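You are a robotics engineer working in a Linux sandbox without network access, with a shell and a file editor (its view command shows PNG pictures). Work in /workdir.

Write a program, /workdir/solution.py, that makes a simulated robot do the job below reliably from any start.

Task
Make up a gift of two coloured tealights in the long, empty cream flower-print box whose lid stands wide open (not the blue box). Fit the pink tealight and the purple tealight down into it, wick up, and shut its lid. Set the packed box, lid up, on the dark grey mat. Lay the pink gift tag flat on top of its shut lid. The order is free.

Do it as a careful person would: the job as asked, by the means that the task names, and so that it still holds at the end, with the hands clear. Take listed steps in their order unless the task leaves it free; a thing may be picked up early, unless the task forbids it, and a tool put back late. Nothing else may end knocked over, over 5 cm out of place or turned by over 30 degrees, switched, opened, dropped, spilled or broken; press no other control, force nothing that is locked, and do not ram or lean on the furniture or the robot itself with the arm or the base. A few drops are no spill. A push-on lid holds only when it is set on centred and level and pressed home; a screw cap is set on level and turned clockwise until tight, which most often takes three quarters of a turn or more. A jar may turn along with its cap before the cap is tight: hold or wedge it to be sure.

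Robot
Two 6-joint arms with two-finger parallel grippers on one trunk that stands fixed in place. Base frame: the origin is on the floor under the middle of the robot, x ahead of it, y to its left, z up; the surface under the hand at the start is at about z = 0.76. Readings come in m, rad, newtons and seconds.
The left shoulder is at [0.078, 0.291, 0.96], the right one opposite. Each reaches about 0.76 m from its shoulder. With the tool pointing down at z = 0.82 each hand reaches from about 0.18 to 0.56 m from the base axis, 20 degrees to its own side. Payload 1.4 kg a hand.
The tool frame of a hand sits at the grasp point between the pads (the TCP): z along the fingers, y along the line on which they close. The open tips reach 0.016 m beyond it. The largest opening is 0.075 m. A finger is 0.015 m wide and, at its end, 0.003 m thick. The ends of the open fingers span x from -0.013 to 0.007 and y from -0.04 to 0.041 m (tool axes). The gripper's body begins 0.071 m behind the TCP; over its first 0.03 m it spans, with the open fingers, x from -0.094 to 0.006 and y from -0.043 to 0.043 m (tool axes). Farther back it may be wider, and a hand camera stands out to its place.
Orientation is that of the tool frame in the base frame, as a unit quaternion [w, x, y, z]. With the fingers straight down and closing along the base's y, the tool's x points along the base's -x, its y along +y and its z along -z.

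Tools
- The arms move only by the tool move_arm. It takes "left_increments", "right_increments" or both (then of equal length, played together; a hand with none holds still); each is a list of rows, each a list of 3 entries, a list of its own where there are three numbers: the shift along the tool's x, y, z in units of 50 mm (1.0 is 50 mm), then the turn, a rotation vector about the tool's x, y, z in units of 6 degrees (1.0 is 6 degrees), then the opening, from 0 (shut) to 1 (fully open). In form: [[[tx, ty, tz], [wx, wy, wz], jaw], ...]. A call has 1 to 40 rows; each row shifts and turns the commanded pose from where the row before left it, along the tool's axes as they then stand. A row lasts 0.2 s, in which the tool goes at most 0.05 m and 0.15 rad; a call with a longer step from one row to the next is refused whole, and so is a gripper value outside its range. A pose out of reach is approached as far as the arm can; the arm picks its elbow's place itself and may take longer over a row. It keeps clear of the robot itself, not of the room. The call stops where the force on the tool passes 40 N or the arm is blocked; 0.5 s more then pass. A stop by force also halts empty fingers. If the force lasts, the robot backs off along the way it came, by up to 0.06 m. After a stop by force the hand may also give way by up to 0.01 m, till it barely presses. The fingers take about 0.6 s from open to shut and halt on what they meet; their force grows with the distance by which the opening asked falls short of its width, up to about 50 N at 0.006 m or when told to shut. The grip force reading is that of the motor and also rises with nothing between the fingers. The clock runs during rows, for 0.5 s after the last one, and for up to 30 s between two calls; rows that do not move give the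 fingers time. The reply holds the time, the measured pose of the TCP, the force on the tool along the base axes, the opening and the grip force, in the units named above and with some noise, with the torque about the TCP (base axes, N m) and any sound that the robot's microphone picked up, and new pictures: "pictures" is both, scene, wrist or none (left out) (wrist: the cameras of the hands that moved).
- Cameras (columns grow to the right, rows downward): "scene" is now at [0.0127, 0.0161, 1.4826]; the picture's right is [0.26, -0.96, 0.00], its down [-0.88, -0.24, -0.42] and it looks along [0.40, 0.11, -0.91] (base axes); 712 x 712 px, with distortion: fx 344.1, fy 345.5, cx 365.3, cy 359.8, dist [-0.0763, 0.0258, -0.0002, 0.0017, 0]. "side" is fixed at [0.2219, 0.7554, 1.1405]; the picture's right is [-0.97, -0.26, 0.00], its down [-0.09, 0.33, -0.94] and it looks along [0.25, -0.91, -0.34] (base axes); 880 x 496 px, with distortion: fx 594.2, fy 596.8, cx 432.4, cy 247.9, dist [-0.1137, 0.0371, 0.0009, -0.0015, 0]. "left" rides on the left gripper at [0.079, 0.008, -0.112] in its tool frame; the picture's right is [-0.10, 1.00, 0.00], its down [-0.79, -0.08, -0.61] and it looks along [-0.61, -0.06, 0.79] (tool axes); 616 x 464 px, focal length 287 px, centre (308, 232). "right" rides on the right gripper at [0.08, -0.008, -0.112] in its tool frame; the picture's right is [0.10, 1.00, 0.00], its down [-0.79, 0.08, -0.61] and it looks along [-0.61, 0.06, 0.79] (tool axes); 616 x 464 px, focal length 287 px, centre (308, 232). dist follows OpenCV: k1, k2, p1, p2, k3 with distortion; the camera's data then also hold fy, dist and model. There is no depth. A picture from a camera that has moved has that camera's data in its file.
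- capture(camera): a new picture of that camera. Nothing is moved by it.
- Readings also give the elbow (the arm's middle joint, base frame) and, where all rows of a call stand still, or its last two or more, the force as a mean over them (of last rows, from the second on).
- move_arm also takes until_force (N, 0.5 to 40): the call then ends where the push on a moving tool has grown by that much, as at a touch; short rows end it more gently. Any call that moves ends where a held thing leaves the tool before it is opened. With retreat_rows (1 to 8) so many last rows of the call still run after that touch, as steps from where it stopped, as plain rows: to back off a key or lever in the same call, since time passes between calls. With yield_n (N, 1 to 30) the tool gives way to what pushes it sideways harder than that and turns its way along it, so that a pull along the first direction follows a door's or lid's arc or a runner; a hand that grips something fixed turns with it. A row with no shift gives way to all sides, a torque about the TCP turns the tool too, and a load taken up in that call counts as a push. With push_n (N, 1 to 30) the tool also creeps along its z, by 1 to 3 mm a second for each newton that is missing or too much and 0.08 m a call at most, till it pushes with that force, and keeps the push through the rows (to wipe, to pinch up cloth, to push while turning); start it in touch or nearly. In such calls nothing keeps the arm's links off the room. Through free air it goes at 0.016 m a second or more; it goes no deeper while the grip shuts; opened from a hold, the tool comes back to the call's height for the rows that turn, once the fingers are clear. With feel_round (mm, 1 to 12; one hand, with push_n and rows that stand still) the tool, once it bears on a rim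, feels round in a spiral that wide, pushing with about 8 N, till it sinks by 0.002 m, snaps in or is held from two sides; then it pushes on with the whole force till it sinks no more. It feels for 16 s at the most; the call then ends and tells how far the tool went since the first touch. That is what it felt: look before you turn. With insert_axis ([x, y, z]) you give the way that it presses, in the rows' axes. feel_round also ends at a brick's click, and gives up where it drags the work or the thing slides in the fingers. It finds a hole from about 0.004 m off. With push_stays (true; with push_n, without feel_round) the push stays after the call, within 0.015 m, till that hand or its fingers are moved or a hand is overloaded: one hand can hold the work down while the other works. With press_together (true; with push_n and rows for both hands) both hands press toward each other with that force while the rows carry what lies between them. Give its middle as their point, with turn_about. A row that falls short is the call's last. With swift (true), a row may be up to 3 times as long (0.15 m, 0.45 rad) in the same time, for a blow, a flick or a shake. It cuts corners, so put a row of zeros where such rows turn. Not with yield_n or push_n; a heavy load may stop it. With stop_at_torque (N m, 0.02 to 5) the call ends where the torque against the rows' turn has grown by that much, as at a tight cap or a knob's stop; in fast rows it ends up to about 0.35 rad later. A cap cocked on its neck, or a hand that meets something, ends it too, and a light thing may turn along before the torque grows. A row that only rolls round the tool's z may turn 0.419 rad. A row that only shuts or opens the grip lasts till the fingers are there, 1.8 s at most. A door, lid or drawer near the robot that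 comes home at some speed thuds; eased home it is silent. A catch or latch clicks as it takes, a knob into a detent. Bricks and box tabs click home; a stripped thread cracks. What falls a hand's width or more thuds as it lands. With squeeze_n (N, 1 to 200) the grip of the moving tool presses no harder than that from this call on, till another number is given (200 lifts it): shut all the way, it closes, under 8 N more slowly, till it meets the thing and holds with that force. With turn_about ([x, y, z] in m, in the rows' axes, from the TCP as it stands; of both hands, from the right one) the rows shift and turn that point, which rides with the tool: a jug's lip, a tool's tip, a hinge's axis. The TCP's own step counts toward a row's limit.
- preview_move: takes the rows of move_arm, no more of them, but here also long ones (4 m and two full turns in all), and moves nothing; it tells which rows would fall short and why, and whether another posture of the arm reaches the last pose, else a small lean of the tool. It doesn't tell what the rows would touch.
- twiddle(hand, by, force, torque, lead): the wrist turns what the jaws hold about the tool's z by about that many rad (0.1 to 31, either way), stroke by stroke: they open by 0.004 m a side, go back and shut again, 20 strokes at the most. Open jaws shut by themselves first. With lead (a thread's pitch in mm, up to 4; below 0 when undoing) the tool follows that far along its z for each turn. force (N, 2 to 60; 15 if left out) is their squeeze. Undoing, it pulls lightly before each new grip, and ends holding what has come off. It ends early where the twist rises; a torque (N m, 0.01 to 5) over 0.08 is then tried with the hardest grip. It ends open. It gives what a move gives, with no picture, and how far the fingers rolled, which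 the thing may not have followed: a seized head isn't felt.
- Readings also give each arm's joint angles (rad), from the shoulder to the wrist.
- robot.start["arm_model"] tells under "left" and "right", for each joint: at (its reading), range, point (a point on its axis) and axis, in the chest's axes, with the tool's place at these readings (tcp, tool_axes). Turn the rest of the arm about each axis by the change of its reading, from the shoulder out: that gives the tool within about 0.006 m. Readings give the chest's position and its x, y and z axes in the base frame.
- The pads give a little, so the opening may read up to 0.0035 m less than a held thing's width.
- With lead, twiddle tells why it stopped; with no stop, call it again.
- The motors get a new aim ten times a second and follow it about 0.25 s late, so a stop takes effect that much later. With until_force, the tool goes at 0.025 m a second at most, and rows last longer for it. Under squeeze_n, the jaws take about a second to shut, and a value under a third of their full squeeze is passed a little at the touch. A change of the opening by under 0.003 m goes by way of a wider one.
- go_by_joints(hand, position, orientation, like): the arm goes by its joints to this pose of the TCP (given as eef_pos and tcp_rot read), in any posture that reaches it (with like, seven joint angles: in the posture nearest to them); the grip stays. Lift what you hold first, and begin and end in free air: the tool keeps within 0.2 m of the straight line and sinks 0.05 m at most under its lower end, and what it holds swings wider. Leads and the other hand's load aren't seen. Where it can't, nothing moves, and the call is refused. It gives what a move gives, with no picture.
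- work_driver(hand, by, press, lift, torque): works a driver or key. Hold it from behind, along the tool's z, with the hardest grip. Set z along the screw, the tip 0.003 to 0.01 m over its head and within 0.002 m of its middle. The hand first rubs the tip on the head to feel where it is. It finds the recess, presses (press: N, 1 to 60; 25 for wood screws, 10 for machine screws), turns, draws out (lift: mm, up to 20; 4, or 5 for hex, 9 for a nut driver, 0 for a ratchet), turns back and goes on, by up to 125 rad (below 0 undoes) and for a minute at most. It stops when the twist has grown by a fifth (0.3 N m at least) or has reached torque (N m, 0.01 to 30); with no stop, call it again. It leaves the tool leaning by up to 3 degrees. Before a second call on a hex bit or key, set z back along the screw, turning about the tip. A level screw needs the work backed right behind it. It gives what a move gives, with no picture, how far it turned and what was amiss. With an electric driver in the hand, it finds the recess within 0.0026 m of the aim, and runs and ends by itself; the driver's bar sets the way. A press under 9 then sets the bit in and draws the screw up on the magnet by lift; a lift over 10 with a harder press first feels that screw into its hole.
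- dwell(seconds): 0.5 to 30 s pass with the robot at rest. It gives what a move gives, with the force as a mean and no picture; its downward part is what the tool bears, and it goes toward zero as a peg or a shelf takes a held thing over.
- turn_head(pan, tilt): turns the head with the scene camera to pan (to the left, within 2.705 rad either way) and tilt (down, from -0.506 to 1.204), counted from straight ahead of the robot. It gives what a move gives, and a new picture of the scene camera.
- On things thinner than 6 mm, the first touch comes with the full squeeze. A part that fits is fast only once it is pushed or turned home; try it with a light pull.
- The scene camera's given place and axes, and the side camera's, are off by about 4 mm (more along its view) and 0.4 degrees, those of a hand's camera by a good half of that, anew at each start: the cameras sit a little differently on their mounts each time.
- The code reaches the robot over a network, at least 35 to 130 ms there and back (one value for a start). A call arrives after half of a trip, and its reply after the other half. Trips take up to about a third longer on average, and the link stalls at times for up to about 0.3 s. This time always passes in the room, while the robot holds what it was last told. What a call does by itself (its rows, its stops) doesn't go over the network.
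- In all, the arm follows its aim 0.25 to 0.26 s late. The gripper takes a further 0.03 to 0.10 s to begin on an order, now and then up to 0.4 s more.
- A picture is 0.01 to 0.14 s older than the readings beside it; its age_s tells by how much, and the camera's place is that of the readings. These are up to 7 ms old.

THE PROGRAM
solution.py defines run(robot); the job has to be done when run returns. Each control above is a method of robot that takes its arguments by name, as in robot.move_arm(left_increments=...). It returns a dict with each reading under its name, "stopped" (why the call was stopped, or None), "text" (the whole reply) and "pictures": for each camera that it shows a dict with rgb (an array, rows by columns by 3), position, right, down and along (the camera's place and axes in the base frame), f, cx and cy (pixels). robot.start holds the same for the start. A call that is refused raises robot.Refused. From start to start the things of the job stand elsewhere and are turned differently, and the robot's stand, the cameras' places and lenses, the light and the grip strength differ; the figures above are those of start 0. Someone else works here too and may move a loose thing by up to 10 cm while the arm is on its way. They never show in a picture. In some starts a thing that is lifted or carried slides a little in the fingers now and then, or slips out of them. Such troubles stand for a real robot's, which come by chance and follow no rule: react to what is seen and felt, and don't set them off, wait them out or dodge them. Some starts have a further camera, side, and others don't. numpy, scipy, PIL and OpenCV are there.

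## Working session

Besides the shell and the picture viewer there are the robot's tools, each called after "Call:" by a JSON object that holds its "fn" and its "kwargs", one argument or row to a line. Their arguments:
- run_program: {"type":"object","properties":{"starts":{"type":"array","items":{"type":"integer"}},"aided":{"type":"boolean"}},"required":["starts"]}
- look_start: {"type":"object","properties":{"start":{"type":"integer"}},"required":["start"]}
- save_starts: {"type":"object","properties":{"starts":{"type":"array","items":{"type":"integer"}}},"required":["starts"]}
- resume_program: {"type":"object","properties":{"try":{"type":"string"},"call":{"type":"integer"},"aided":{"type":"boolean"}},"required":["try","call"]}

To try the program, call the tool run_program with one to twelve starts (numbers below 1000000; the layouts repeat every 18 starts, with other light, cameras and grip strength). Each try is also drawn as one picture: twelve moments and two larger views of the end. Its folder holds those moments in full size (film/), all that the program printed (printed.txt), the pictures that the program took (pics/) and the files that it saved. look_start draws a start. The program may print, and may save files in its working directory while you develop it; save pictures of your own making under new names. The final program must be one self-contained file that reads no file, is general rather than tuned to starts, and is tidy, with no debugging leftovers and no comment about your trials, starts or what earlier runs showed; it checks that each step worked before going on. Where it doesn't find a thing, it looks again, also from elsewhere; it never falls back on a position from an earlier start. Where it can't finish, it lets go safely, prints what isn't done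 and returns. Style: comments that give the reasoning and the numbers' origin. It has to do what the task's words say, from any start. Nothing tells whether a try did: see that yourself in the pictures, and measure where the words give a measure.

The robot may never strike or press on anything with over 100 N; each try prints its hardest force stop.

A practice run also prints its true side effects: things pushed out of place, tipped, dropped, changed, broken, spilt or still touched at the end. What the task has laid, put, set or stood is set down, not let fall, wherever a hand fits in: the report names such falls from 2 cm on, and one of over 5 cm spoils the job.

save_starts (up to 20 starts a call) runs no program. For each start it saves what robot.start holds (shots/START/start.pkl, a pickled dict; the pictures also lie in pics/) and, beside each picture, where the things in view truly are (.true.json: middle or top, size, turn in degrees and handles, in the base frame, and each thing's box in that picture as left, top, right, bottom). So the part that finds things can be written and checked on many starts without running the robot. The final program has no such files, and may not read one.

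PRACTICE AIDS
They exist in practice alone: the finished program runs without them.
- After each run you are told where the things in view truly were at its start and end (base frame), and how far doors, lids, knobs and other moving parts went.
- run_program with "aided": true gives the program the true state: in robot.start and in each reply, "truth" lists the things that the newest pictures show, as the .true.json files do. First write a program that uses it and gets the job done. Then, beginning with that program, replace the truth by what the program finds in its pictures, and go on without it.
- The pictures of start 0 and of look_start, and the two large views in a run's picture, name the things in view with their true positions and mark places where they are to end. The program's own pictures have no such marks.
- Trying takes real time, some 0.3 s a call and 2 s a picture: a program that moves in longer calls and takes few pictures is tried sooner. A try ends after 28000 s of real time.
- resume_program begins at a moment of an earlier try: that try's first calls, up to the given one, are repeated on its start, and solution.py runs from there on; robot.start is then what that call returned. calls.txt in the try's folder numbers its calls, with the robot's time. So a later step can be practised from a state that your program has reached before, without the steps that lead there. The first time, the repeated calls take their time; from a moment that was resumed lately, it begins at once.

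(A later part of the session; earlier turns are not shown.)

```bash
cd /workdir && cat src/b_vision.py
```

```text
# ---------------------------------------------------------------------------------------------
# What the things look like. A thing's frame is at the middle of its foot.
# ---------------------------------------------------------------------------------------------

def lid_frame(angle):
    """In the box's frame. The lid lies along its own y; its flaps hang along -z."""
    return pose(HINGE, X * angle)


def outline(kind, eye, lid):
    """The straight edges of a thing as (from, to, on_lid).

    eye is the camera in the thing's frame. All but the box's edges run anticlockwise as seen
    from above, so that the thing lies to their left.
    """
    if kind in LIGHTS:
        angles = np.linspace(0, 2 * math.pi, 33)
        # Corners a little outside the circle put each chord's middle on it.
        radius = WAX_RADIUS / math.cos(math.pi / 32)
        ring = [(radius * math.cos(a), radius * math.sin(a), LIGHT_HEIGHT) for a in angles]
        return [(a, b, False) for a, b in zip(ring, ring[1:])]
    rim = BOX[0] - WALL, BOX[1] - WALL, BOX[2]      # along the middle of the card
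    length, width, height = {"mat": MAT, "tag": TAG, "box": rim if lid else SHUT_BOX}[kind]
    corners = np.array([(1, -1, 0), (1, 1, 0), (-1, 1, 0), (-1, -1, 0)]) * (length / 2, width / 2, 0)
    edges = []
    for a, b in zip(corners, np.roll(corners, -1, axis=0)):
        along = (b - a) / np.linalg.norm(b - a)
        side_seen = (eye - a) @ np.cross(along, Z) > 0
        # A wall's foot counts where it shows 0.01 rad, or three pixels, apart from the rim.
        foot_seen = (eye - a) @ np.cross(along, Z) * height > 0.01 * (eye @ eye)
        if kind == "mat":                       # dark all over, so only its silhouette shows
            rise = 0.0004 if side_seen else height - 0.0004     # its edges are a little rounded
            edges.append((a + Z * rise, b + Z * rise, False))
        elif kind == "tag":                     # two of its corners are clipped by 12 mm
            edges.append((a + along * 0.013 + Z * height, b - along * 0.013 + Z * height, False))
        else:
            fold = lid > 0 and along[0] > 0.5
            if not (fold and side_seen):        # from behind, the fold is too faint
                rise = Z * (HINGE[2] if fold else height)
                edges.append((a + rise, b + rise, False))
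            if foot_seen:
                out = np.cross(along, Z) * (BOX[1] - width) / 2
                edges.append((a + out, b + out, False))
    if kind == "box" and lid:
        end = length / 2
        edges += [((-end, LID_WIDTH, 0), (end, LID_WIDTH, 0), True),
                  ((end, 0, 0), (end, LID_WIDTH, 0), True), ((-end, 0, 0), (-end, LID_WIDTH, 0), True)]
        if apply(inverse(lid_frame(lid)), eye)[2] > -FLAP:      # else the flap is cream on cream
            edges.append(((0.008 - end, LID_WIDTH - WALL, -FLAP), (end - 0.008, LID_WIDTH - WALL, -FLAP), True))
    return edges


def sample_edges(edges, spacing):
    """Points along edges, the edges' directions there, and which points ride on the lid."""
    points, directions, on_lid = [], [], []
    for a, b, moves in edges:
        a, b = np.array(a, float), np.array(b, float)
        length = np.linalg.norm(b - a)
        count = max(1, round(length / spacing))
        points += [a + (b - a) * (i + 0.5) / count for i in range(count)]
        directions += [(b - a) / length] * count
        on_lid += [moves] * count
    return np.array(points), np.array(directions), np.array(on_lid)


def with_lid(points, on_lid, angle):
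    return np.where(on_lid[:, None], apply(lid_frame(angle), points), points)


def thing_points(kind, lid):
    """Points round a thing's foot and along its upper edges."""
    points, _, on_lid = sample_edges(outline(kind, Z, lid), 0.01)
    return np.vstack([with_lid(points, on_lid, lid), points[~on_lid] * (1, 1, 0)])


def blocks(kind, lid):
    """A thing as solid blocks (frame, half sizes), for telling what hides what."""
    if kind in LIGHTS:      # three narrow blocks, turned against each other, stand for the disc
        half = (LIGHT_RADIUS, LIGHT_RADIUS / 2, LIGHT_HEIGHT / 2)
        return [(pose(Z * half[2], Z * a * DEG), half) for a in (0, 60, 120)]
    if kind != "box":       # the tag counts as 5 mm thick, so that it hides what it lies on
        half = np.array(MAT if kind == "mat" else (*TAG[:2], 0.005)) / 2
        return [(pose(Z * half[2]), half)]
    a, b, c, thin = (BOX[0] - WALL) / 2, (BOX[1] - WALL) / 2, BOX[2] / 2, 1e-4
    result = [(pose(), (a, b, thin)),
              (lid_frame(lid) @ pose(Y * LID_WIDTH / 2), (a, LID_WIDTH / 2, thin)),
              (lid_frame(lid) @ pose((0, LID_WIDTH - WALL, -FLAP / 2)), (a, thin, FLAP / 2))]
    for sign in (1, -1):
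        result += [(pose((0, sign * b, c)), (a, thin, c)), (pose((sign * a, 0, c)), (thin, b, c)),
                   (lid_frame(lid) @ pose((sign * (a - WALL), 0.021, -FLAP / 2)), (thin, 0.016, FLAP / 2))]
    return result


def behind(frame, half, eye, points):
    """Which points a block hides from the eye. A point on the block's near face is not hidden."""
    eye, points = apply(inverse(frame), eye), apply(inverse(frame), points)
    rays = points - eye + 1e-12
    crossings = np.stack([(-np.array(half) - eye) / rays, (np.array(half) - eye) / rays])
    enter, leave = crossings.min(axis=0).max(axis=1), crossings.max(axis=0).min(axis=1)
    return (enter < leave) & (enter > 0) & ((1 - enter) * np.linalg.norm(rays, axis=1) > 0.003)


def finger_outline(opening):
    """The silhouette of both fingertips in the tool's frame, as the hand's camera shows it."""
    edges = []
    for sign in (1, -1):
        corners = [(x, sign * (opening / 2 + y), z) for x, y, z in FINGER_CORNERS][::sign]
        edges += [(a, b, False) for a, b in zip(corners, corners[1:])]
    return edges


def ramp(value, zero, one):
    return np.clip((value - zero) / (one - zero), 0, 1)


class View:
    """One picture, with the arm's joint readings and opening if a hand's camera took it."""

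    def __init__(self, camera, picture, q=None, opening=None):
        self.camera, self.q, self.opening = camera, q, opening
        self.given = np.eye(4)
        self.given[:3] = np.column_stack([picture[k] for k in ("right", "down", "along", "position")])
        self.focal = np.array([picture["f"], picture.get("fy", picture["f"])])
        self.centre = np.array([picture["cx"], picture["cy"]]) - 0.5    # to pixel middles
        self.lens = picture.get("dist", np.zeros(5))
        self.rgb = cv2.GaussianBlur(np.asarray(picture["rgb"], np.float32), (0, 0), 0.7)
        self.clear = np.ones(self.rgb.shape[:2], np.float32)
        if q is not None:
            self.hide_gripper()
        self.weigh_colours()

    def hide_gripper(self):
        """The fingers and the body, traced in the hand's picture with a margin of some pixels."""
        half = self.opening / FULL_OPENING
        for sign in (1, -1):
            finger = [(76 * half - 18, 174), (76 * half + 22, 174), (160 * half + 110, 300),
                      (160 * half + 110, 464), (60 * half - 22, 464)]
            cv2.fillPoly(self.clear, [np.int32([(308 + sign * u, v) for u, v in finger])], 0)
        self.clear[310:, 80:540] = 0

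    def weigh_colours(self):
        """Log brightness, redness and blueness against the white desk.

        That takes out each camera's exposure and cast. The desk is what is bright, and of that
        the less blue part, since the grid pad is lavender.
        """
        logs = np.log(self.rgb + 6)
        planes = np.dstack([logs.mean(axis=2), logs[..., 0] - logs[..., 1], logs[..., 2] - logs[..., 1]])
        x, y = np.meshgrid(np.arange(0.15, 0.75, 0.008), np.arange(-0.55, 0.55, 0.008))
        pixels = self.project(self.given, np.column_stack([x.ravel(), y.ravel(), x.ravel() * 0 + TABLE]))
        desk = self.pick(planes, pixels)[self.pick(self.clear, pixels) > 0.99]
        if len(desk) < 50:
            desk = planes[::4, ::4].reshape(-1, 3)
        desk = desk[desk[:, 0] >= np.percentile(desk[:, 0], 55)]
        white = np.median(desk[:, 0]), np.median(desk[:, 1]), np.percentile(desk[:, 2], 35)
        self.bright, self.red, self.blue = np.moveaxis(planes - np.float32(white), 2, 0)

    def project(self, camera_pose, points):
        local = apply(inverse(camera_pose), points)
        flat = local[..., :2] / np.maximum(local[..., 2:], 1e-3)
        x, y = flat[..., 0], flat[..., 1]
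        k1, k2, p1, p2, k3 = self.lens
        r2 = np.minimum(x * x + y * y, 4)       # the lens model holds only within the picture
        scale = 1 + r2 * (k1 + r2 * (k2 + r2 * k3)) + 2 * (p1 * y + p2 * x)
        return np.stack([x * scale + p2 * r2, y * scale + p1 * r2], axis=-1) * self.focal + self.centre

    @staticmethod
    def pick(image, pixels):
        """The image's values at these pixels; 0 outside it."""
        grid = np.float32(np.clip(pixels, -9, 9999))
        values = cv2.remap(image, grid.reshape(-1, grid.shape[-2], 2), None, cv2.INTER_LINEAR)
        return values.reshape(grid.shape[:-1] + image.shape[2:])

    def likeness(self, kind):
        """From 0 to 1, how well each pixel has the thing's colour.

        Measured (bright, red, blue): mat (-0.8, -0.06, 0.05), pink wax (0, 0.14, 0.08), tag
        (0, 0.19, 0.08), purple wax (-0.15, 0.03, 0.16), the box's flap (-0.16, 0.03, -0.04).
        Not wanted: grid pad (0, -0.02, 0.05), peach paper (-0.1, 0.09, -0.07), and the pink ink
        pad, which is far redder. Shade darkens the wax and deepens its colour.
        """
        bright, red, blue = self.bright, self.red, self.blue
        if kind == "mat":
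            like = (ramp(bright, -0.4, -0.55) * ramp(bright, -1.6, -1.3) * ramp(blue - red, 0, 0.04)
                    * ramp(red, -0.25, -0.17))
        elif kind == "purple":
            like = ramp(blue, 0.07, 0.11) * ramp(red, -0.04, -0.01) * ramp(blue - red, 0.02, 0.06)
        elif kind == "box":
            like = (ramp(red - blue, 0.02, 0.06) * ramp(red - blue, 0.25, 0.18) * ramp(red, -0.03, 0)
                    * ramp(bright, -0.65, -0.45))
        else:
            like = (ramp(red, 0.05, 0.09) * ramp(red, 0.45, 0.35) * ramp(blue, -0.03, 0.01)
                    * ramp(red - blue, -0.03, 0.01))
        return np.float32(like * (1 if kind == "mat" else ramp(bright, -1.3, -1.0)) * self.clear)

    def flowers(self, pixels, step):
        """From 0 to 1, how well a grid of pixels step apart shows small spots on bright card."""
        window = (2 * round(0.007 / step) + 1,) * 2         # a flower is up to 12 mm across
        paleness = self.pick(self.bright - np.hypot(self.red, self.blue), pixels)
        ground = cv2.morphologyEx(paleness, cv2.MORPH_CLOSE, np.ones(window))
        spots = cv2.blur(np.minimum(ground - paleness, 0.2), window)
        return np.float32(ramp(spots, 0.025, 0.05) * ramp(ground, -0.25, -0.15) * self.pick(self.clear, pixels))

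    def room(self, camera_pose, points):
        """How far each point lies from whatever is not plain white desk: an edge, a colour, the pad."""
        step, corner = 0.003, np.array([0, -0.6])
        cells = corner + np.dstack(np.meshgrid(np.arange(250), np.arange(400))) * step
        pixels = self.project(camera_pose, np.dstack([cells, np.full(cells.shape[:2], TABLE)]))
        bright, red, blue, clear = (cv2.blur(self.pick(plane, pixels), (2, 2))
                                    for plane in (self.bright, self.red, self.blue, self.clear))
        plain = (bright > -0.4) & (np.hypot(*np.gradient(bright)) < 0.03) & (np.hypot(red, blue) < 0.045)
        room = cv2.distanceTransform(np.uint8(plain & (clear > 0.99)), cv2.DIST_L2, 5) * step
        return self.pick(room, (points[..., :2] - corner) / step)

    def find_edges(self, kind, pixels, normals, reach):
        """How far along each normal the best edge lies, within reach pixels; NaN if there is none.

        The normals point into the thing, which is darker, redder or bluer than what is round it.
        The box is seen against all sorts of things, so there any change of colour counts.
        """
        steps = np.arange(-reach - 1, reach + 1.01, 0.25)
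        lines = pixels[:, None] + steps[None, :, None] * normals[:, None]
        # Each picture is scaled so that a slope of 1 a pixel is well over its grain.
        if kind == "box":
            image = np.dstack([self.bright / 0.05, self.red / 0.04, self.blue / 0.04])
        elif kind in ("mat", "fingers"):
            image = self.rgb.mean(axis=2) / -10
        else:
            image = (self.blue if kind == "purple" else self.red) / 0.012
        sideways = normals[:, None, ::-1] * (1, -1)
        profile = np.mean([self.pick(image, lines + sideways * k) for k in (-1.5, 0, 1.5)], axis=0)
        slope = profile[:, 4:] - profile[:, :-4]
        if kind == "box":
            slope = np.linalg.norm(slope, axis=2)
        peak = (slope[:, 1:-1] >= slope[:, :-2]) & (slope[:, 1:-1] > slope[:, 2:])
        steps, slope, rows = steps[3:-3], slope[:, 1:-1] * peak, np.arange(len(pixels))
        expected, width = np.zeros(len(pixels)), reach + 1
        if reach > 6:       # from afar, the whole outline first slides to where it meets most edges
            slides = np.mgrid[-reach:reach, -reach:reach].reshape(2, -1).T
            slides = slides[np.hypot(*slides.T) < reach - 1]
            meets = np.clip(slope, 0, 2) * (self.pick(self.clear, lines[:, 3:-3]) if kind == "mat" else 1)
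            meets = cv2.dilate(meets, np.ones((1, 11 + 2 * (reach // 8))))  # an outline so far off is also warped
            score = meets[rows, np.int32((slides @ normals.T - steps[0]) * 4)].mean(axis=1)
            slide = slides[(score * (1 - 0.2 * (slides ** 2).sum(axis=1) / reach ** 2)).argmax()]
            expected, width = normals @ slide, 4
        slope = slope * (np.abs(steps - expected[:, None]) < width)
        best = (slope * (1 - 0.5 * ((steps - expected[:, None]) / width) ** 2)).argmax(axis=1)
        return np.where(slope[rows, best] > 1, steps[best], np.nan)


def search(view, camera_pose, kind, centre, reach, foot, lid, heading=None):
    """The three likeliest places (score, pose) of an upright thing within reach of centre.

    If a heading is given, the thing is turned by 45 degrees from it at most.

    The picture is laid out flat at the heights of the thing's template points; the template is
    then tried at every cell and heading. Coloured things are that colour inside and not round
    about. The box is its long edges, and a flap of plain cream card, which no other box has.
    """
    step, margin = (0.0025 if reach > 0.2 else 0.0015), 0.11
    pad = round(margin / step)
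    size = 2 * round(reach / step) + 1
    ticks = (np.arange(size + 2 * pad) - pad - size // 2) * step
    cells = np.dstack(np.meshgrid(centre[0] + ticks, centre[1] + ticks, indexing="ij"))
    like, layers = view.likeness(kind), {}

    def layer(height):
        if height not in layers:
< truncated lines 269-271 >
...), np.ones((5, 5)))
            colour = view.flowers(pixels, step) if kind == "box" and not lid else view.pick(like, pixels)
            layers[height] = colour, [g * seen for g in np.gradient(grey)]
        return layers[height]

    template = []       # point, what counts there (0: colour, 1: edge along x, 2: along y), weight
    if kind == "box" and lid:
        end, side, tip = BOX[0] / 2, BOX[1] / 2, apply(lid_frame(lid), Y * LID_WIDTH)
        flap = apply(lid_frame(lid), (0, LID_WIDTH, -FLAP))
        for x in np.linspace(-0.072, 0.072, 10):
            template += [(point + X * x, 1, 0.015) for point in (Y * side + Z * BOX[2], tip, flap)]
            template += [(X * x + HINGE, 1, 0.005), (X * x + (tip + flap) / 2, 0, 0.02)]
        for x in (-end, end):
            template += [((x, y, BOX[2]), 2, 0.03) for y in (-0.01, 0.002, 0.014)]
            template += [(X * x + (tip + flap) / 2, 2, 0.06), (X * x * 1.15 + (tip + flap) / 2, 0, -0.06)]
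            template += [(point + X * x * 1.15, 1, -0.03) for point in (Y * side + Z * BOX[2], tip)]
        headings = np.arange(0, 360, 3) * DEG
    elif kind in LIGHTS:
        for a in np.arange(12) * 30 * DEG:
            template += [((r * math.cos(a), r * math.sin(a), LIGHT_HEIGHT), 0, weight / 12)
                         for r, weight in ((0.007, 0.4), (0.0135, 0.6), (0.025, -1.3))]
        headings = [0.0]
    else:
        length, width, height = {"mat": MAT, "tag": TAG, "box": SHUT_BOX}[kind]
        for grow, weight in ((-0.016, 0.35), (-0.005, 0.65), (0.006, -1.0)):
            corners = np.array([(1, -1), (1, 1), (-1, 1), (-1, -1)]) * (length / 2 + grow, width / 2 + grow)
            corners = np.column_stack([corners, [height] * 4])
            ring = sample_edges([(a, b, False) for a, b in zip(corners, np.roll(corners, -1, axis=0))], 0.02)[0]
            template += [(point, 0, weight / len(ring)) for point in ring]
        headings = np.arange(0, 180, 4) * DEG
    if heading is not None and kind in ("mat", "box"):
        headings = heading + np.arange(-45, 46, 3) * DEG

    best, best_heading = np.full((size, size), -1, np.float32), np.zeros((size, size))
    for heading in headings:
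        cos, sin, maps = math.cos(heading), math.sin(heading), {}
        score = np.zeros((size, size), np.float32)
        for (x, y, z), what, weight in template:
            key = round(z, 3), what
            if key not in maps:
                colour, (gx, gy) = layer(key[0])
                if what:    # a clean edge changes by 0.08 a cell or more across and not along
                    across, along = np.abs(gy * cos - gx * sin), np.abs(gx * cos + gy * sin)
                    colour = np.clip((across - along if what == 1 else along - across) / 0.08, 0, 1)
                maps[key] = colour
            i, j = pad + round((x * cos - y * sin) / step), pad + round((x * sin + y * cos) / step)
            score += weight * maps[key][i:i + size, j:j + size]
        best_heading[score > best] = heading
        best = np.maximum(best, score)
    found = []
    for _ in range(3):
        i, j = np.unravel_index(best.argmax(), best.shape)
        found.append((float(best[i, j]), pose((*cells[i + pad, j + pad], foot), Z * best_heading[i, j])))
        cv2.circle(best, (int(j), int(i)), round(0.008 / step if kind == "box" else 0.02 / step), -1, -1)
    return found


# ---------------------------------------------------------------------------------------------
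# The filter: the arms' errors, the cameras' mounts and the things' poses in one state
# ---------------------------------------------------------------------------------------------

# Spreads before anything is seen. Arm: six joint offsets (the tool is "2 to 6 degrees" off), the
# shoulder's shift and tilt, the sag of three joints under the arm's weight, and a last shift and
# turn for the play in the gears, which holds only near one posture.
ARM_SPREAD = [0.03] * 6 + [0.006] * 3 + [0.015] * 2 + [0.012] * 3 + [0.0012] * 3 + [0.005] * 3
PLAY = slice(14, 20)
HAND_MOUNT_SPREAD = [0.002, 0.002, 0.003] + [0.003] * 3
MOUNT_SPREAD = {"scene": [0.004, 0.004, 0.006] + [0.007] * 3,
                "left": HAND_MOUNT_SPREAD, "right": HAND_MOUNT_SPREAD}

Fit = namedtuple("Fit", "world support seen surprise")


class World:
    """What is believed. A thing's state is a small shift and turn from its anchor, and a lid angle."""

    def __init__(self, lid=LID_OPEN):
        parts = {("arm", side): ARM_SPREAD for side in SIDES}
        parts.update({("mount", camera): spread for camera, spread in MOUNT_SPREAD.items()})
        parts.update({name: [0] * 7 for name in THINGS})
        parts["swell"] = [1]        # of a whole outline in one picture, in standard deviations
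        self.index, start = {}, 0
        for key, spread in parts.items():
            self.index[key] = np.arange(start, start + len(spread))
            start += len(spread)
        self.state = np.zeros(start)
        self.state[self.index["box"][6]] = lid      # it is exactly 0 once the lid has caught
        self.cov = np.diag(np.concatenate(list(parts.values())) ** 2)
        self.anchor = {}        # in the base frame; for a held thing in its holder's tool frame
        self.holder = {}
        self.last_q = {}

    def fork(self):
        return copy.deepcopy(self)

    def part(self, key):
        return self.state[self.index[key]]

    def reset(self, key, values, spread):
        index = self.index[key]
        self.state[index] = values
        self.cov[index], self.cov[:, index] = 0, 0
        self.cov[index, index] = spread ** 2

    # ----- arms and cameras

    def joint_errors(self, side, q):
        """Offsets, and sag in proportion to each joint's lever (0.3 m counts as one)."""
        errors = self.part(("arm", side))
        hand = 0.17 * math.sin(q[1] + q[2] + q[3])
        forearm = hand + FOREARM * math.sin(q[1] + q[2] - FOREARM_BEND)
        levers = np.array([forearm + UPPER_ARM * math.sin(q[1]) - 0.35, forearm - 0.2, hand]) / 0.3
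        return errors[:6] + np.concatenate([[0], errors[11:14] * levers, [0, 0]])

    def shoulder_error(self, side):
        errors = self.part(("arm", side))
        return pose(shoulder(side) + errors[6:9], (*errors[9:11], 0)) @ pose(-shoulder(side))

    def play(self, side):
        errors = self.part(("arm", side))[PLAY]
        return pose(errors[:3], errors[3:])

    def tool(self, side, q):
        """Where the tool truly is at these readings."""
        return self.shoulder_error(side) @ forward(side, q + self.joint_errors(side, q)) @ self.play(side)

    def readings(self, side, tool):
        """The readings at which the tool truly has this pose, and the reach to spare."""
        q, spare = backward(side, inverse(self.shoulder_error(side)) @ tool @ inverse(self.play(side)))
        return q - self.joint_errors(side, q - self.joint_errors(side, q)), spare

    def camera(self, view):
        errors = self.part(("mount", view.camera))
        frame = view.given
        if view.q is not None:
            frame = self.tool(view.camera, view.q) @ inverse(forward(view.camera, view.q)) @ frame
        return frame @ pose(errors[:3], errors[3:])

    def note_posture(self, side, q):
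        """The play is forgotten as the joints move on: most of it within half a radian."""
        keep = math.exp(-np.linalg.norm(q - self.last_q.get(side, q)) / 0.4)
        index = self.index["arm", side][PLAY]
        self.state[index] *= keep
        self.cov[index] *= keep
        self.cov[:, index] *= keep
        self.cov[index, index] += (1 - keep ** 2) * np.array(ARM_SPREAD[PLAY]) ** 2
        self.last_q[side] = q

    # ----- things

    def put(self, name, frame, spread, lid=None, holder=None):
        """Believe a thing to be at frame, give or take spread (shift, turn and lid, in its axes)."""
        lid = self.lid if lid is None else lid
        free = [1] * 5 + [name not in LIGHTS, name == "box" and lid != 0]
        self.reset(name, [0] * 6 + [lid], np.array(spread) * free)
        self.anchor[name] = frame
        self.holder[name] = holder

    def forget(self, name):
        self.anchor.pop(name, None)
        self.holder.pop(name, None)

    @property
    def lid(self):
        return self.part("box")[6]

    def hold(self, name):
        """A thing's pose in the frame of its anchor's parent: the base, or the tool that holds it."""
        state = self.part(name)
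        return self.anchor[name] @ pose(state[:3], state[3:6])

    def thing(self, name):
        side = self.holder[name]
        return self.hold(name) if side is None else self.tool(side, self.last_q[side]) @ self.hold(name)

    def gap(self, points, skip=None):
        """The least distance from these points to a thing that lies on the desk.

        An open lid gives way at a touch, so it counts as standing at its stop.
        """
        least, lid = 1.0, LID_STOP if self.lid > 100 * DEG else self.lid
        for name in self.anchor:
            if name != skip and self.holder[name] is None:
                local = apply(inverse(self.thing(name)), points)
                if np.linalg.norm(local, axis=1).min() < 0.15:      # no thing is so large
                    for frame, half in blocks(name, lid):
                        outside = np.maximum(np.abs(apply(inverse(frame), local)) - half, 0)
                        least = min(least, np.linalg.norm(outside, axis=1).min())
        return least

    def hidden(self, view, points, name):
        """Which of these points of one thing lie outside the picture or behind something."""
        camera = self.camera(view)
        if name in LIGHTS and self.holder[name] == view.camera:
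            return np.zeros(len(points), bool)      # it lies between the pads, as does the camera
        result = view.pick(view.clear, view.project(camera, points)) < 0.99
        result |= behind(pose(Z * (CHEST_PLATE[2] - 0.03)), (*CHEST_PLATE[:2], 0.035), camera[:3, 3], points)
        for other in self.anchor:
            if other != name or name == "box":
                for frame, half in blocks(other, self.lid):
                    grown = np.array(half) + (0 if other == name else (0.002, 0.002, 0))
                    result |= behind(self.thing(other) @ frame, grown, camera[:3, 3], points)
        return result

    def fit(self, view, name, reaches):
        """Pull a copy of the belief onto a thing's edges (an iterated Kalman update).

        reaches are the ever shorter distances, in pixels, within which edges are sought. The
        result tells the share of the expected edge points that were found, how many those were,
        and how far the belief had to bend (squared, in standard deviations).
        """
        world = self.fork()
        active = [self.index["swell"], self.index["mount", view.camera]]
        if name != "fingers":
            active.append(self.index[name])
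            if view.q is not None and self.holder[name] is None:
                active.append(self.index["arm", view.camera])
        active = np.concatenate(active)
        active = active[self.cov[active, active] > 0]

        def frame():
            return world.tool(view.camera, view.q) if name == "fingers" else world.thing(name)

        def pixels(points, on_lid):
            local = with_lid(points + outward * world.part("swell"), on_lid, world.lid)
            return view.project(world.camera(view), apply(frame(), local))

        eye = apply(inverse(frame()), world.camera(view)[:3, 3])
        if name == "fingers":
            points, directions, on_lid = sample_edges(finger_outline(view.opening), 0.0015)
        else:
            points, directions, on_lid = sample_edges(outline(name, eye, world.lid), 0.004)
            seen = ~world.hidden(view, apply(frame(), with_lid(points, on_lid, world.lid)), name)
            points, directions, on_lid = points[seen], directions[seen], on_lid[seen]
        # Blur moves a coloured outline in or out by half a pixel; a tealight's rim, which may or
        # may not mirror the wax, by 0.4 mm more.
        pixel = np.linalg.norm(eye) / view.focal[0]
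        swell = 0 if name in ("box", "fingers") else pixel / 2 + 0.0004 * (name in LIGHTS)
        outward = np.cross(directions, Z) * swell
        if len(points) < 10:
            return Fit(self, 0.0, len(points), 0.0)
        # Neighbouring points share their errors: all of them together count as some eight
        # measurements of 0.35 pixels each.
        variance = 0.35 ** 2 * len(points) / 8
        prior = self.cov[np.ix_(active, active)]
        for reach in reaches:
            here = pixels(points, on_lid)
            tangents = pixels(points + directions * 1e-4, on_lid) - here
            normals = tangents[:, ::-1] * (1, -1) / np.linalg.norm(tangents, axis=1)[:, None]
            gaps = view.find_edges(name, here, normals, reach)
            found = np.isfinite(gaps)
            targets = here + normals * np.nan_to_num(gaps)[:, None]
            slopes = np.zeros((len(points), len(active)))
            for column, k in enumerate(active):
                world.state[k] += 1e-4
                slopes[:, column] = ((pixels(points, on_lid) - here) * normals).sum(axis=1) / 1e-4
                world.state[k] -= 1e-4
            aims = np.nan_to_num(gaps) + slopes @ (world.state - self.state)[active]
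            misses = np.nan_to_num(gaps)
            for scale in (reach, reach / 2, reach / 3):     # stray edges lose their weight
                weights = found / variance / (1 + (misses / max(scale, 0.8)) ** 2) ** 2
                information = slopes.T @ (slopes * weights[:, None])
                system = np.eye(len(active)) + information @ prior
                pull = np.linalg.solve(system, slopes.T @ (weights * aims))
                misses = aims - slopes @ prior @ pull
            world.state = self.state + self.cov[:, active] @ pull
            world.state[self.index["box"][6]] = min(world.lid, LID_STOP)
        world.cov = self.cov - self.cov[:, active] @ np.linalg.solve(system, information) @ self.cov[active]
        world.cov = (world.cov + world.cov.T) / 2
        misses = ((targets - pixels(points, on_lid)) * normals).sum(axis=1)
        met = found & (np.abs(misses) < max(1.3, 0.0013 / pixel))     # the card has two edges 1 mm apart
        world.reset("swell", 0, 1)
        return Fit(world, met.mean(), len(points), pull @ prior @ pull)

    def blur(self, view, name):
        """By how many pixels a thing's middle may be off in this view (one standard deviation)."""
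        active = np.flatnonzero(self.cov.diagonal() > 0)

        def middle():
            return view.project(self.camera(view), self.thing(name)[:3, 3])

        here, slopes = middle(), np.zeros((2, len(self.state)))
        for k in active:
            self.state[k] += 1e-4
            slopes[:, k] = (middle() - here) / 1e-4
            self.state[k] -= 1e-4
        return math.sqrt(np.trace(slopes @ self.cov @ slopes.T))
```

```bash
cd /workdir && cat src/c_motion.py
```

```text
# ---------------------------------------------------------------------------------------------
# Moving one arm
# ---------------------------------------------------------------------------------------------

class Setback(Exception):
    """A step did not go as planned. The hands are freed and the desk is looked at afresh."""


class Arm:
    """Drives an arm along joint readings, ahead of its friction."""

    # By how much each joint trails its command, measured by moving it to and fro.
    FRICTION = np.array([0.003, 0.012, 0.009, 0.006, 0.005, 0.005])

    def __init__(self, robot, side):
        self.robot, self.side = robot, side
        self.read(robot.start)
        self.command = self.q
        self.jaw = 1.0
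        self.heard = ""
        self.lost = False

    def read(self, reply):
        self.q = backward(self.side, read_pose(reply, self.side))[0]
        self.opening = reply[self.side + "_grip_width"]

    def send(self, rows, aim=None, **options):
        """Friction and sag leave the tool up to 0.01 m from its aim; farther off, it is held up."""
        reply = self.robot.move_arm(**{self.side + "_increments": rows}, **options)
        self.read(reply)
        self.heard += str(reply.get("heard", ""))
        miss = np.eye(4) if aim is None else inverse(aim) @ forward(self.side, self.q)
        if reply["stopped"] or np.linalg.norm(miss[:3, 3]) > 0.022 or np.linalg.norm(turn_of(miss)) > 6 * DEG:
            self.command = self.q
            if not reply["stopped"]:    # going to where it stands takes the strain off and resets the command
                self.robot.go_by_joints(hand=self.side, position=reply[self.side + "_eef_pos"],
                                        orientation=reply[self.side + "_tcp_rot"],
                                        like=reply[self.side + "_joint angles"])
            raise Setback(f"the {self.side} arm stopped: {reply['stopped'] or 'it fell short'}")
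        return reply

    def grip(self, opening, **options):
        """Five still rows give the jaws the second that they take under a squeeze."""
        self.jaw = float(min(opening / FULL_OPENING, 1))
        self.send([[[0, 0, 0], [0, 0, 0], self.jaw]] * 5, **options)

    def follow(self, path, pressing=False):
        """Each joint's command leads it by three quarters of its friction, which never overshoots."""
        limit = 1.2 * self.FRICTION
        lead, stuck = np.clip(self.command - self.q, -limit, limit), self.q
        rows, last = [], forward(self.side, self.command)
        for q in path:
            way = np.sign(q - stuck) * (np.abs(q - stuck) > 0.0025)
            lead = np.where(way, way * np.maximum(0.75 * self.FRICTION, way * lead), lead)
            stuck = np.where(way, q, stuck)
            for tool in between(last, forward(self.side, q + lead), 0.048):
                step, last = inverse(last) @ tool, tool
                rows.append([(step[:3, 3] / 0.05).tolist(), (turn_of(step) / (6 * DEG)).tolist(), self.jaw])
                if len(rows) == 40:
                    self.send(rows, last)
                    rows = []
        if rows:
            self.send(rows, last)
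        self.command = path[-1] + lead
        if not pressing:    # in free air, half of what is missing is taken for sag and not for friction
            self.command = self.q + np.clip((self.command - self.q + lead) / 2, -limit, limit)


# ---------------------------------------------------------------------------------------------
# Choosing a hand, a grip and a place
# ---------------------------------------------------------------------------------------------

# tool: the tool's pose in the thing's frame. The jaws come at opening, hold width and let go
# to release. press is how far the tips are driven on into the desk.
Grip = namedtuple("Grip", "tool opening width release squeeze press cost")
# place: the thing's pose in its parent's frame (None: the base). approach: the shift from there
# to where the hand first stops and looks.
Goal = namedtuple("Goal", "parent place approach cost")

LOOK_HEIGHT = 0.06      # over a grasp, the whole thing shows between and before the fingers
NEAR_HEIGHT = 0.022     # over a grasp or a goal, nothing touches yet
LANDING = 0.034         # tealights at this distance from the box's middle leave room for the fingers
INSERT_TILT = 28 * DEG


def grips_for(name, lid):
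    """A lean gives reach; the costs prefer the leans at which the hand is farthest from trouble."""
    if name in LIGHTS:      # at half its height, so that the tips stay off the box's floor
        return [Grip(hand_pose((0.004 * math.tan(lean * DEG), 0, 0.007), 0, lean * DEG),
                     0.054, 2 * LIGHT_RADIUS, 0.0465, 12, 0, ((lean - 15) / 30) ** 2)
                for lean in range(0, 41, 5)]
    if name == "tag":       # 1 mm thick: the tips must sweep the desk, nearly flat on it
        return [Grip(hand_pose((x, 0, 0.0054 * math.sin(lean * DEG)), 0, lean * DEG), 0.066, TAG[1], 0.062,
                     10, 0.004, (lean / 10) ** 2 + (x / 0.025) ** 2)
                for x in (-0.018, 0, 0.018) for lean in (0, 5, 10)]
    if not lid:
        return [Grip(hand_pose((x, 0, 0.007), yaw, lean * DEG), 0.062, BOX[1], 0.056, 10, 0, (x / 0.06) ** 2)
                for x in (-0.06, 0, 0.06) for yaw in (0, math.pi) for lean in (0, 15, 30)]
    # The open box is pinched by an end wall, farther from the lid the more the hand leans.
    return [Grip(hand_pose((end * (BOX[0] - WALL) / 2, lean * 0.00016, 0.007), 90 * DEG, lean * DEG),
                 0.021, WALL, 0.018, 20, 0, ((lean - 15) / 25) ** 2)
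            for end in (1, -1) for lean in range(5, 36, 5)]


def turns_for(name):
    """The turns about its own upright that leave a thing the same."""
    step = 15 if name in LIGHTS else 180 if name == "tag" else 360
    return [pose(turn=Z * angle * DEG) for angle in range(0, 360, step)]


def light_goals(landings, rises):
    """A tealight has 1 mm of play a side, less than the arm's error.

    Tilted along the box, its round low edge enters first and centres it between the walls.
    It is let go 3 mm over the floor, or a little higher where the lower finger needs that, and
    settles some 18 mm beyond that edge.
    """
    return [Goal("box", pose((x - high * 0.018, 0.001, 0.004 + rise), -Y * high * INSERT_TILT)
                 @ pose(X * high * LIGHT_RADIUS, Z * turn * DEG), np.array([0, 0.02, 0.04]), 200 * rise)
            for x in landings for high in (1, -1) for turn in (90, -90) for rise in rises]


def tag_goals():
    """Best along the lid, with the fingers passing down on both sides of the box; else across it."""
    return [Goal("box", pose((x, 0, HINGE[2]), Z * turn * DEG), Z * 0.035, (x / 0.02) ** 2 + (turn % 180 > 0))
            for x in (-0.015, 0, 0.015) for turn in (0, 90, 180, 270)]


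def place_of(world, goal):
    """A goal's place in the base frame, and the shift to its approach."""
    parent = np.eye(4) if goal.parent is None else world.thing(goal.parent)
    return parent @ goal.place, parent[:3, :3] @ goal.approach


def strain(world, side, *tools):
    """How near these poses come to the arm's limits; infinite where one is too near for corrections."""
    worst = 0
    for tool in tools:
        q, spare = world.readings(side, tool)
        room = min((q - JOINT_LOW).min(), (JOINT_HIGH - q).min())
        gap = body_gap(side, q) if spare > 0.006 and room > 0.06 else 0
        if gap < 0.012:
            return math.inf
        worst = max(worst, 0.008 / spare + 0.06 / room + 0.008 / gap)
    return worst


def best_way(world, side, name, ways, opening):
    """Of the ways (tool, shift to its approach, cost, label) the least cost and its label.

    The fingers had better keep well off whatever else is there. A plan must leave them 1.5 mm,
    of which the real hold may use up 1 mm.
    """
    least_gap = 0.0005 if world.holder[name] else 0.0015
    ranked = [(cost + strain(world, side, tool, shifted(tool, approach)), k)
              for k, (tool, approach, cost, _) in enumerate(ways)]
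    best = math.inf, None
    for cost, k in sorted(ranked):
        if cost >= best[0]:
            break
        gap = world.gap(apply(ways[k][0], hand_points(opening)), skip=name)
        if gap > least_gap and cost + 0.003 / gap < best[0]:
            best = cost + 0.003 / gap, ways[k][3]
    return best


def best_take(world, side, name, grip):
    """The cost, and the tool's pose in the thing's frame."""
    place = world.thing(name)
    return best_way(world, side, name, [(place @ turn @ grip.tool, Z * LOOK_HEIGHT, grip.cost, turn @ grip.tool)
                                        for turn in turns_for(name)], grip.opening)


def best_put(world, side, name, grip, goals):
    """The cost, and the goal. Tips that sweep the desk may also touch what the thing is put on."""
    places = [place_of(world, goal) for goal in goals]
    return best_way(world, side, name, [(shifted(place @ grip.tool, Z * grip.press), approach, goal.cost, goal)
                                        for goal, (place, approach) in zip(goals, places)], grip.release)


def takes_for(world, name):
    """Every (cost, side, grip, tool in the thing's frame) by which a thing can be taken."""
    options = [(side, grip, best_take(world, side, name, grip))
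               for side in SIDES for grip in grips_for(name, world.lid)]
    return [(cost, side, grip, tool) for side, grip, (cost, tool) in options if cost < math.inf]


def best_carry(world, name, takes, goals):
    """The least cost of taking a thing and putting it at one of the goals, and that take."""
    best = math.inf, None
    for take in sorted(takes, key=lambda take: take[0]):
        if take[0] < best[0]:
            cost = take[0] + best_put(world, take[1], name, take[2], goals)[0]
            if cost < best[0]:
                best = cost, take
    return best


# Where one fingertip of the wide open hand goes to shut the lid: forward and up from the hinge. It
# comes down behind the lid's stop, follows the lid round at 26 mm and presses 4 mm into its top.
LID_PATH = np.array([(0, -40, 60), (0, -40, 14), (0, -29, 14), (0, -14, 23), (0, 0, 26), (0, 13, 23),
                     (0, 22, 15), (0, 26, 8), (0, 27, 3), (0, 27, -3)]) * 0.001


def best_lid_hand(world):
    """The cost, the side, and the tool's pose in the box's frame with that fingertip at the hinge."""
    box, best = world.thing("box"), (math.inf, None, None)
    for side, x, yaw, lean in itertools.product(SIDES, (0, -0.03, 0.03), (0, math.pi), (5, 15, 25)):
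        tool = hand_pose(HINGE + (x, FULL_OPENING / 2, 0.0054 * math.sin(lean * DEG)), yaw, lean * DEG)
        cost = (strain(world, side, *(box @ shifted(tool, LID_PATH[k]) for k in (0, 1, -1)))
                + (x / 0.05) ** 2 + (lean / 40) ** 2)
        if cost < best[0]:
            best = cost, side, tool
    return best


def mat_goals(mat):
    """Every heading on the mat's middle, or up to 18 mm farther from the chest if that is near."""
    offsets = (0, 0.009, 0.018) if mat[0, 3] < CHEST_PLATE[0] + 0.11 else (0,)
    return [Goal("mat", inverse(mat) @ pose(mat[:3, 3] + (offset, 0, MAT[2]), Z * heading),
                 (offset, 0, 0.03) @ mat[:3, :3], 50 * offset)
            for offset in offsets for heading in np.arange(0, 360, 15) * DEG]


def box_goals(world, goals, loose):
    """Those of the box's goals where the work that remains can be done, with its cost added.

    A loose thing that no one hand can both take and put needs a stop on the way, which counts
    as much as a very awkward pose.
    """
    free_takes = {name: takes_for(world, name) for name in loose}
    points, result = thing_points("box", world.lid and LID_STOP), []
    for goal in goals:
        future, place = world.fork(), place_of(world, goal)[0]
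        future.forget("mat")
        if min(future.gap(apply(place, points), skip="box"), plate_gap(apply(place, points))) < 0.008:
            continue
        future = world.fork()
        future.put("box", place, [0] * 7)
        cost = goal.cost + (best_lid_hand(future)[0] if world.lid else 0)
        for name in loose:
            if cost < math.inf:
                future.put("box", place, [0] * 7, lid=0 if name == "tag" else world.lid)
                places = tag_goals() if name == "tag" else light_goals((LANDING, -LANDING), [0])
                crowded = distance(world.thing(name), place) < 0.17     # the box may be in the way
                takes = takes_for(future, name) if crowded else free_takes[name]
                direct = best_carry(future, name, takes, places)[0]
                anyhow = [(4, side, grip, None) for side in SIDES for grip in grips_for(name, 0)[::2]]
                cost += direct if direct < math.inf else best_carry(future, name, anyhow, places)[0]
        if cost < math.inf:
            result.append(goal._replace(cost=cost))
    return result


def viewpoints(world, side, point, height):
    """(joint readings, tool) from which the hand's camera has a point before the fingers."""
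    found = []
    for yaw, lean, away in itertools.product(range(-150, 181, 30), (-10, 5, 20, 35), (0.09, 0.13, 0.2)):
        # That ray lies 25 degrees over the camera's axis, clear of the fingers.
        tool = hand_pose(point, yaw * DEG, lean * DEG) @ pose((0.22 * away - 0.052, 0, TIP - away))
        if apply(tool, hand_points(FULL_OPENING))[:, 2].min() > TABLE + height and strain(world, side, tool) < 1:
            found.append((world.readings(side, tool)[0], tool))
    return found
```

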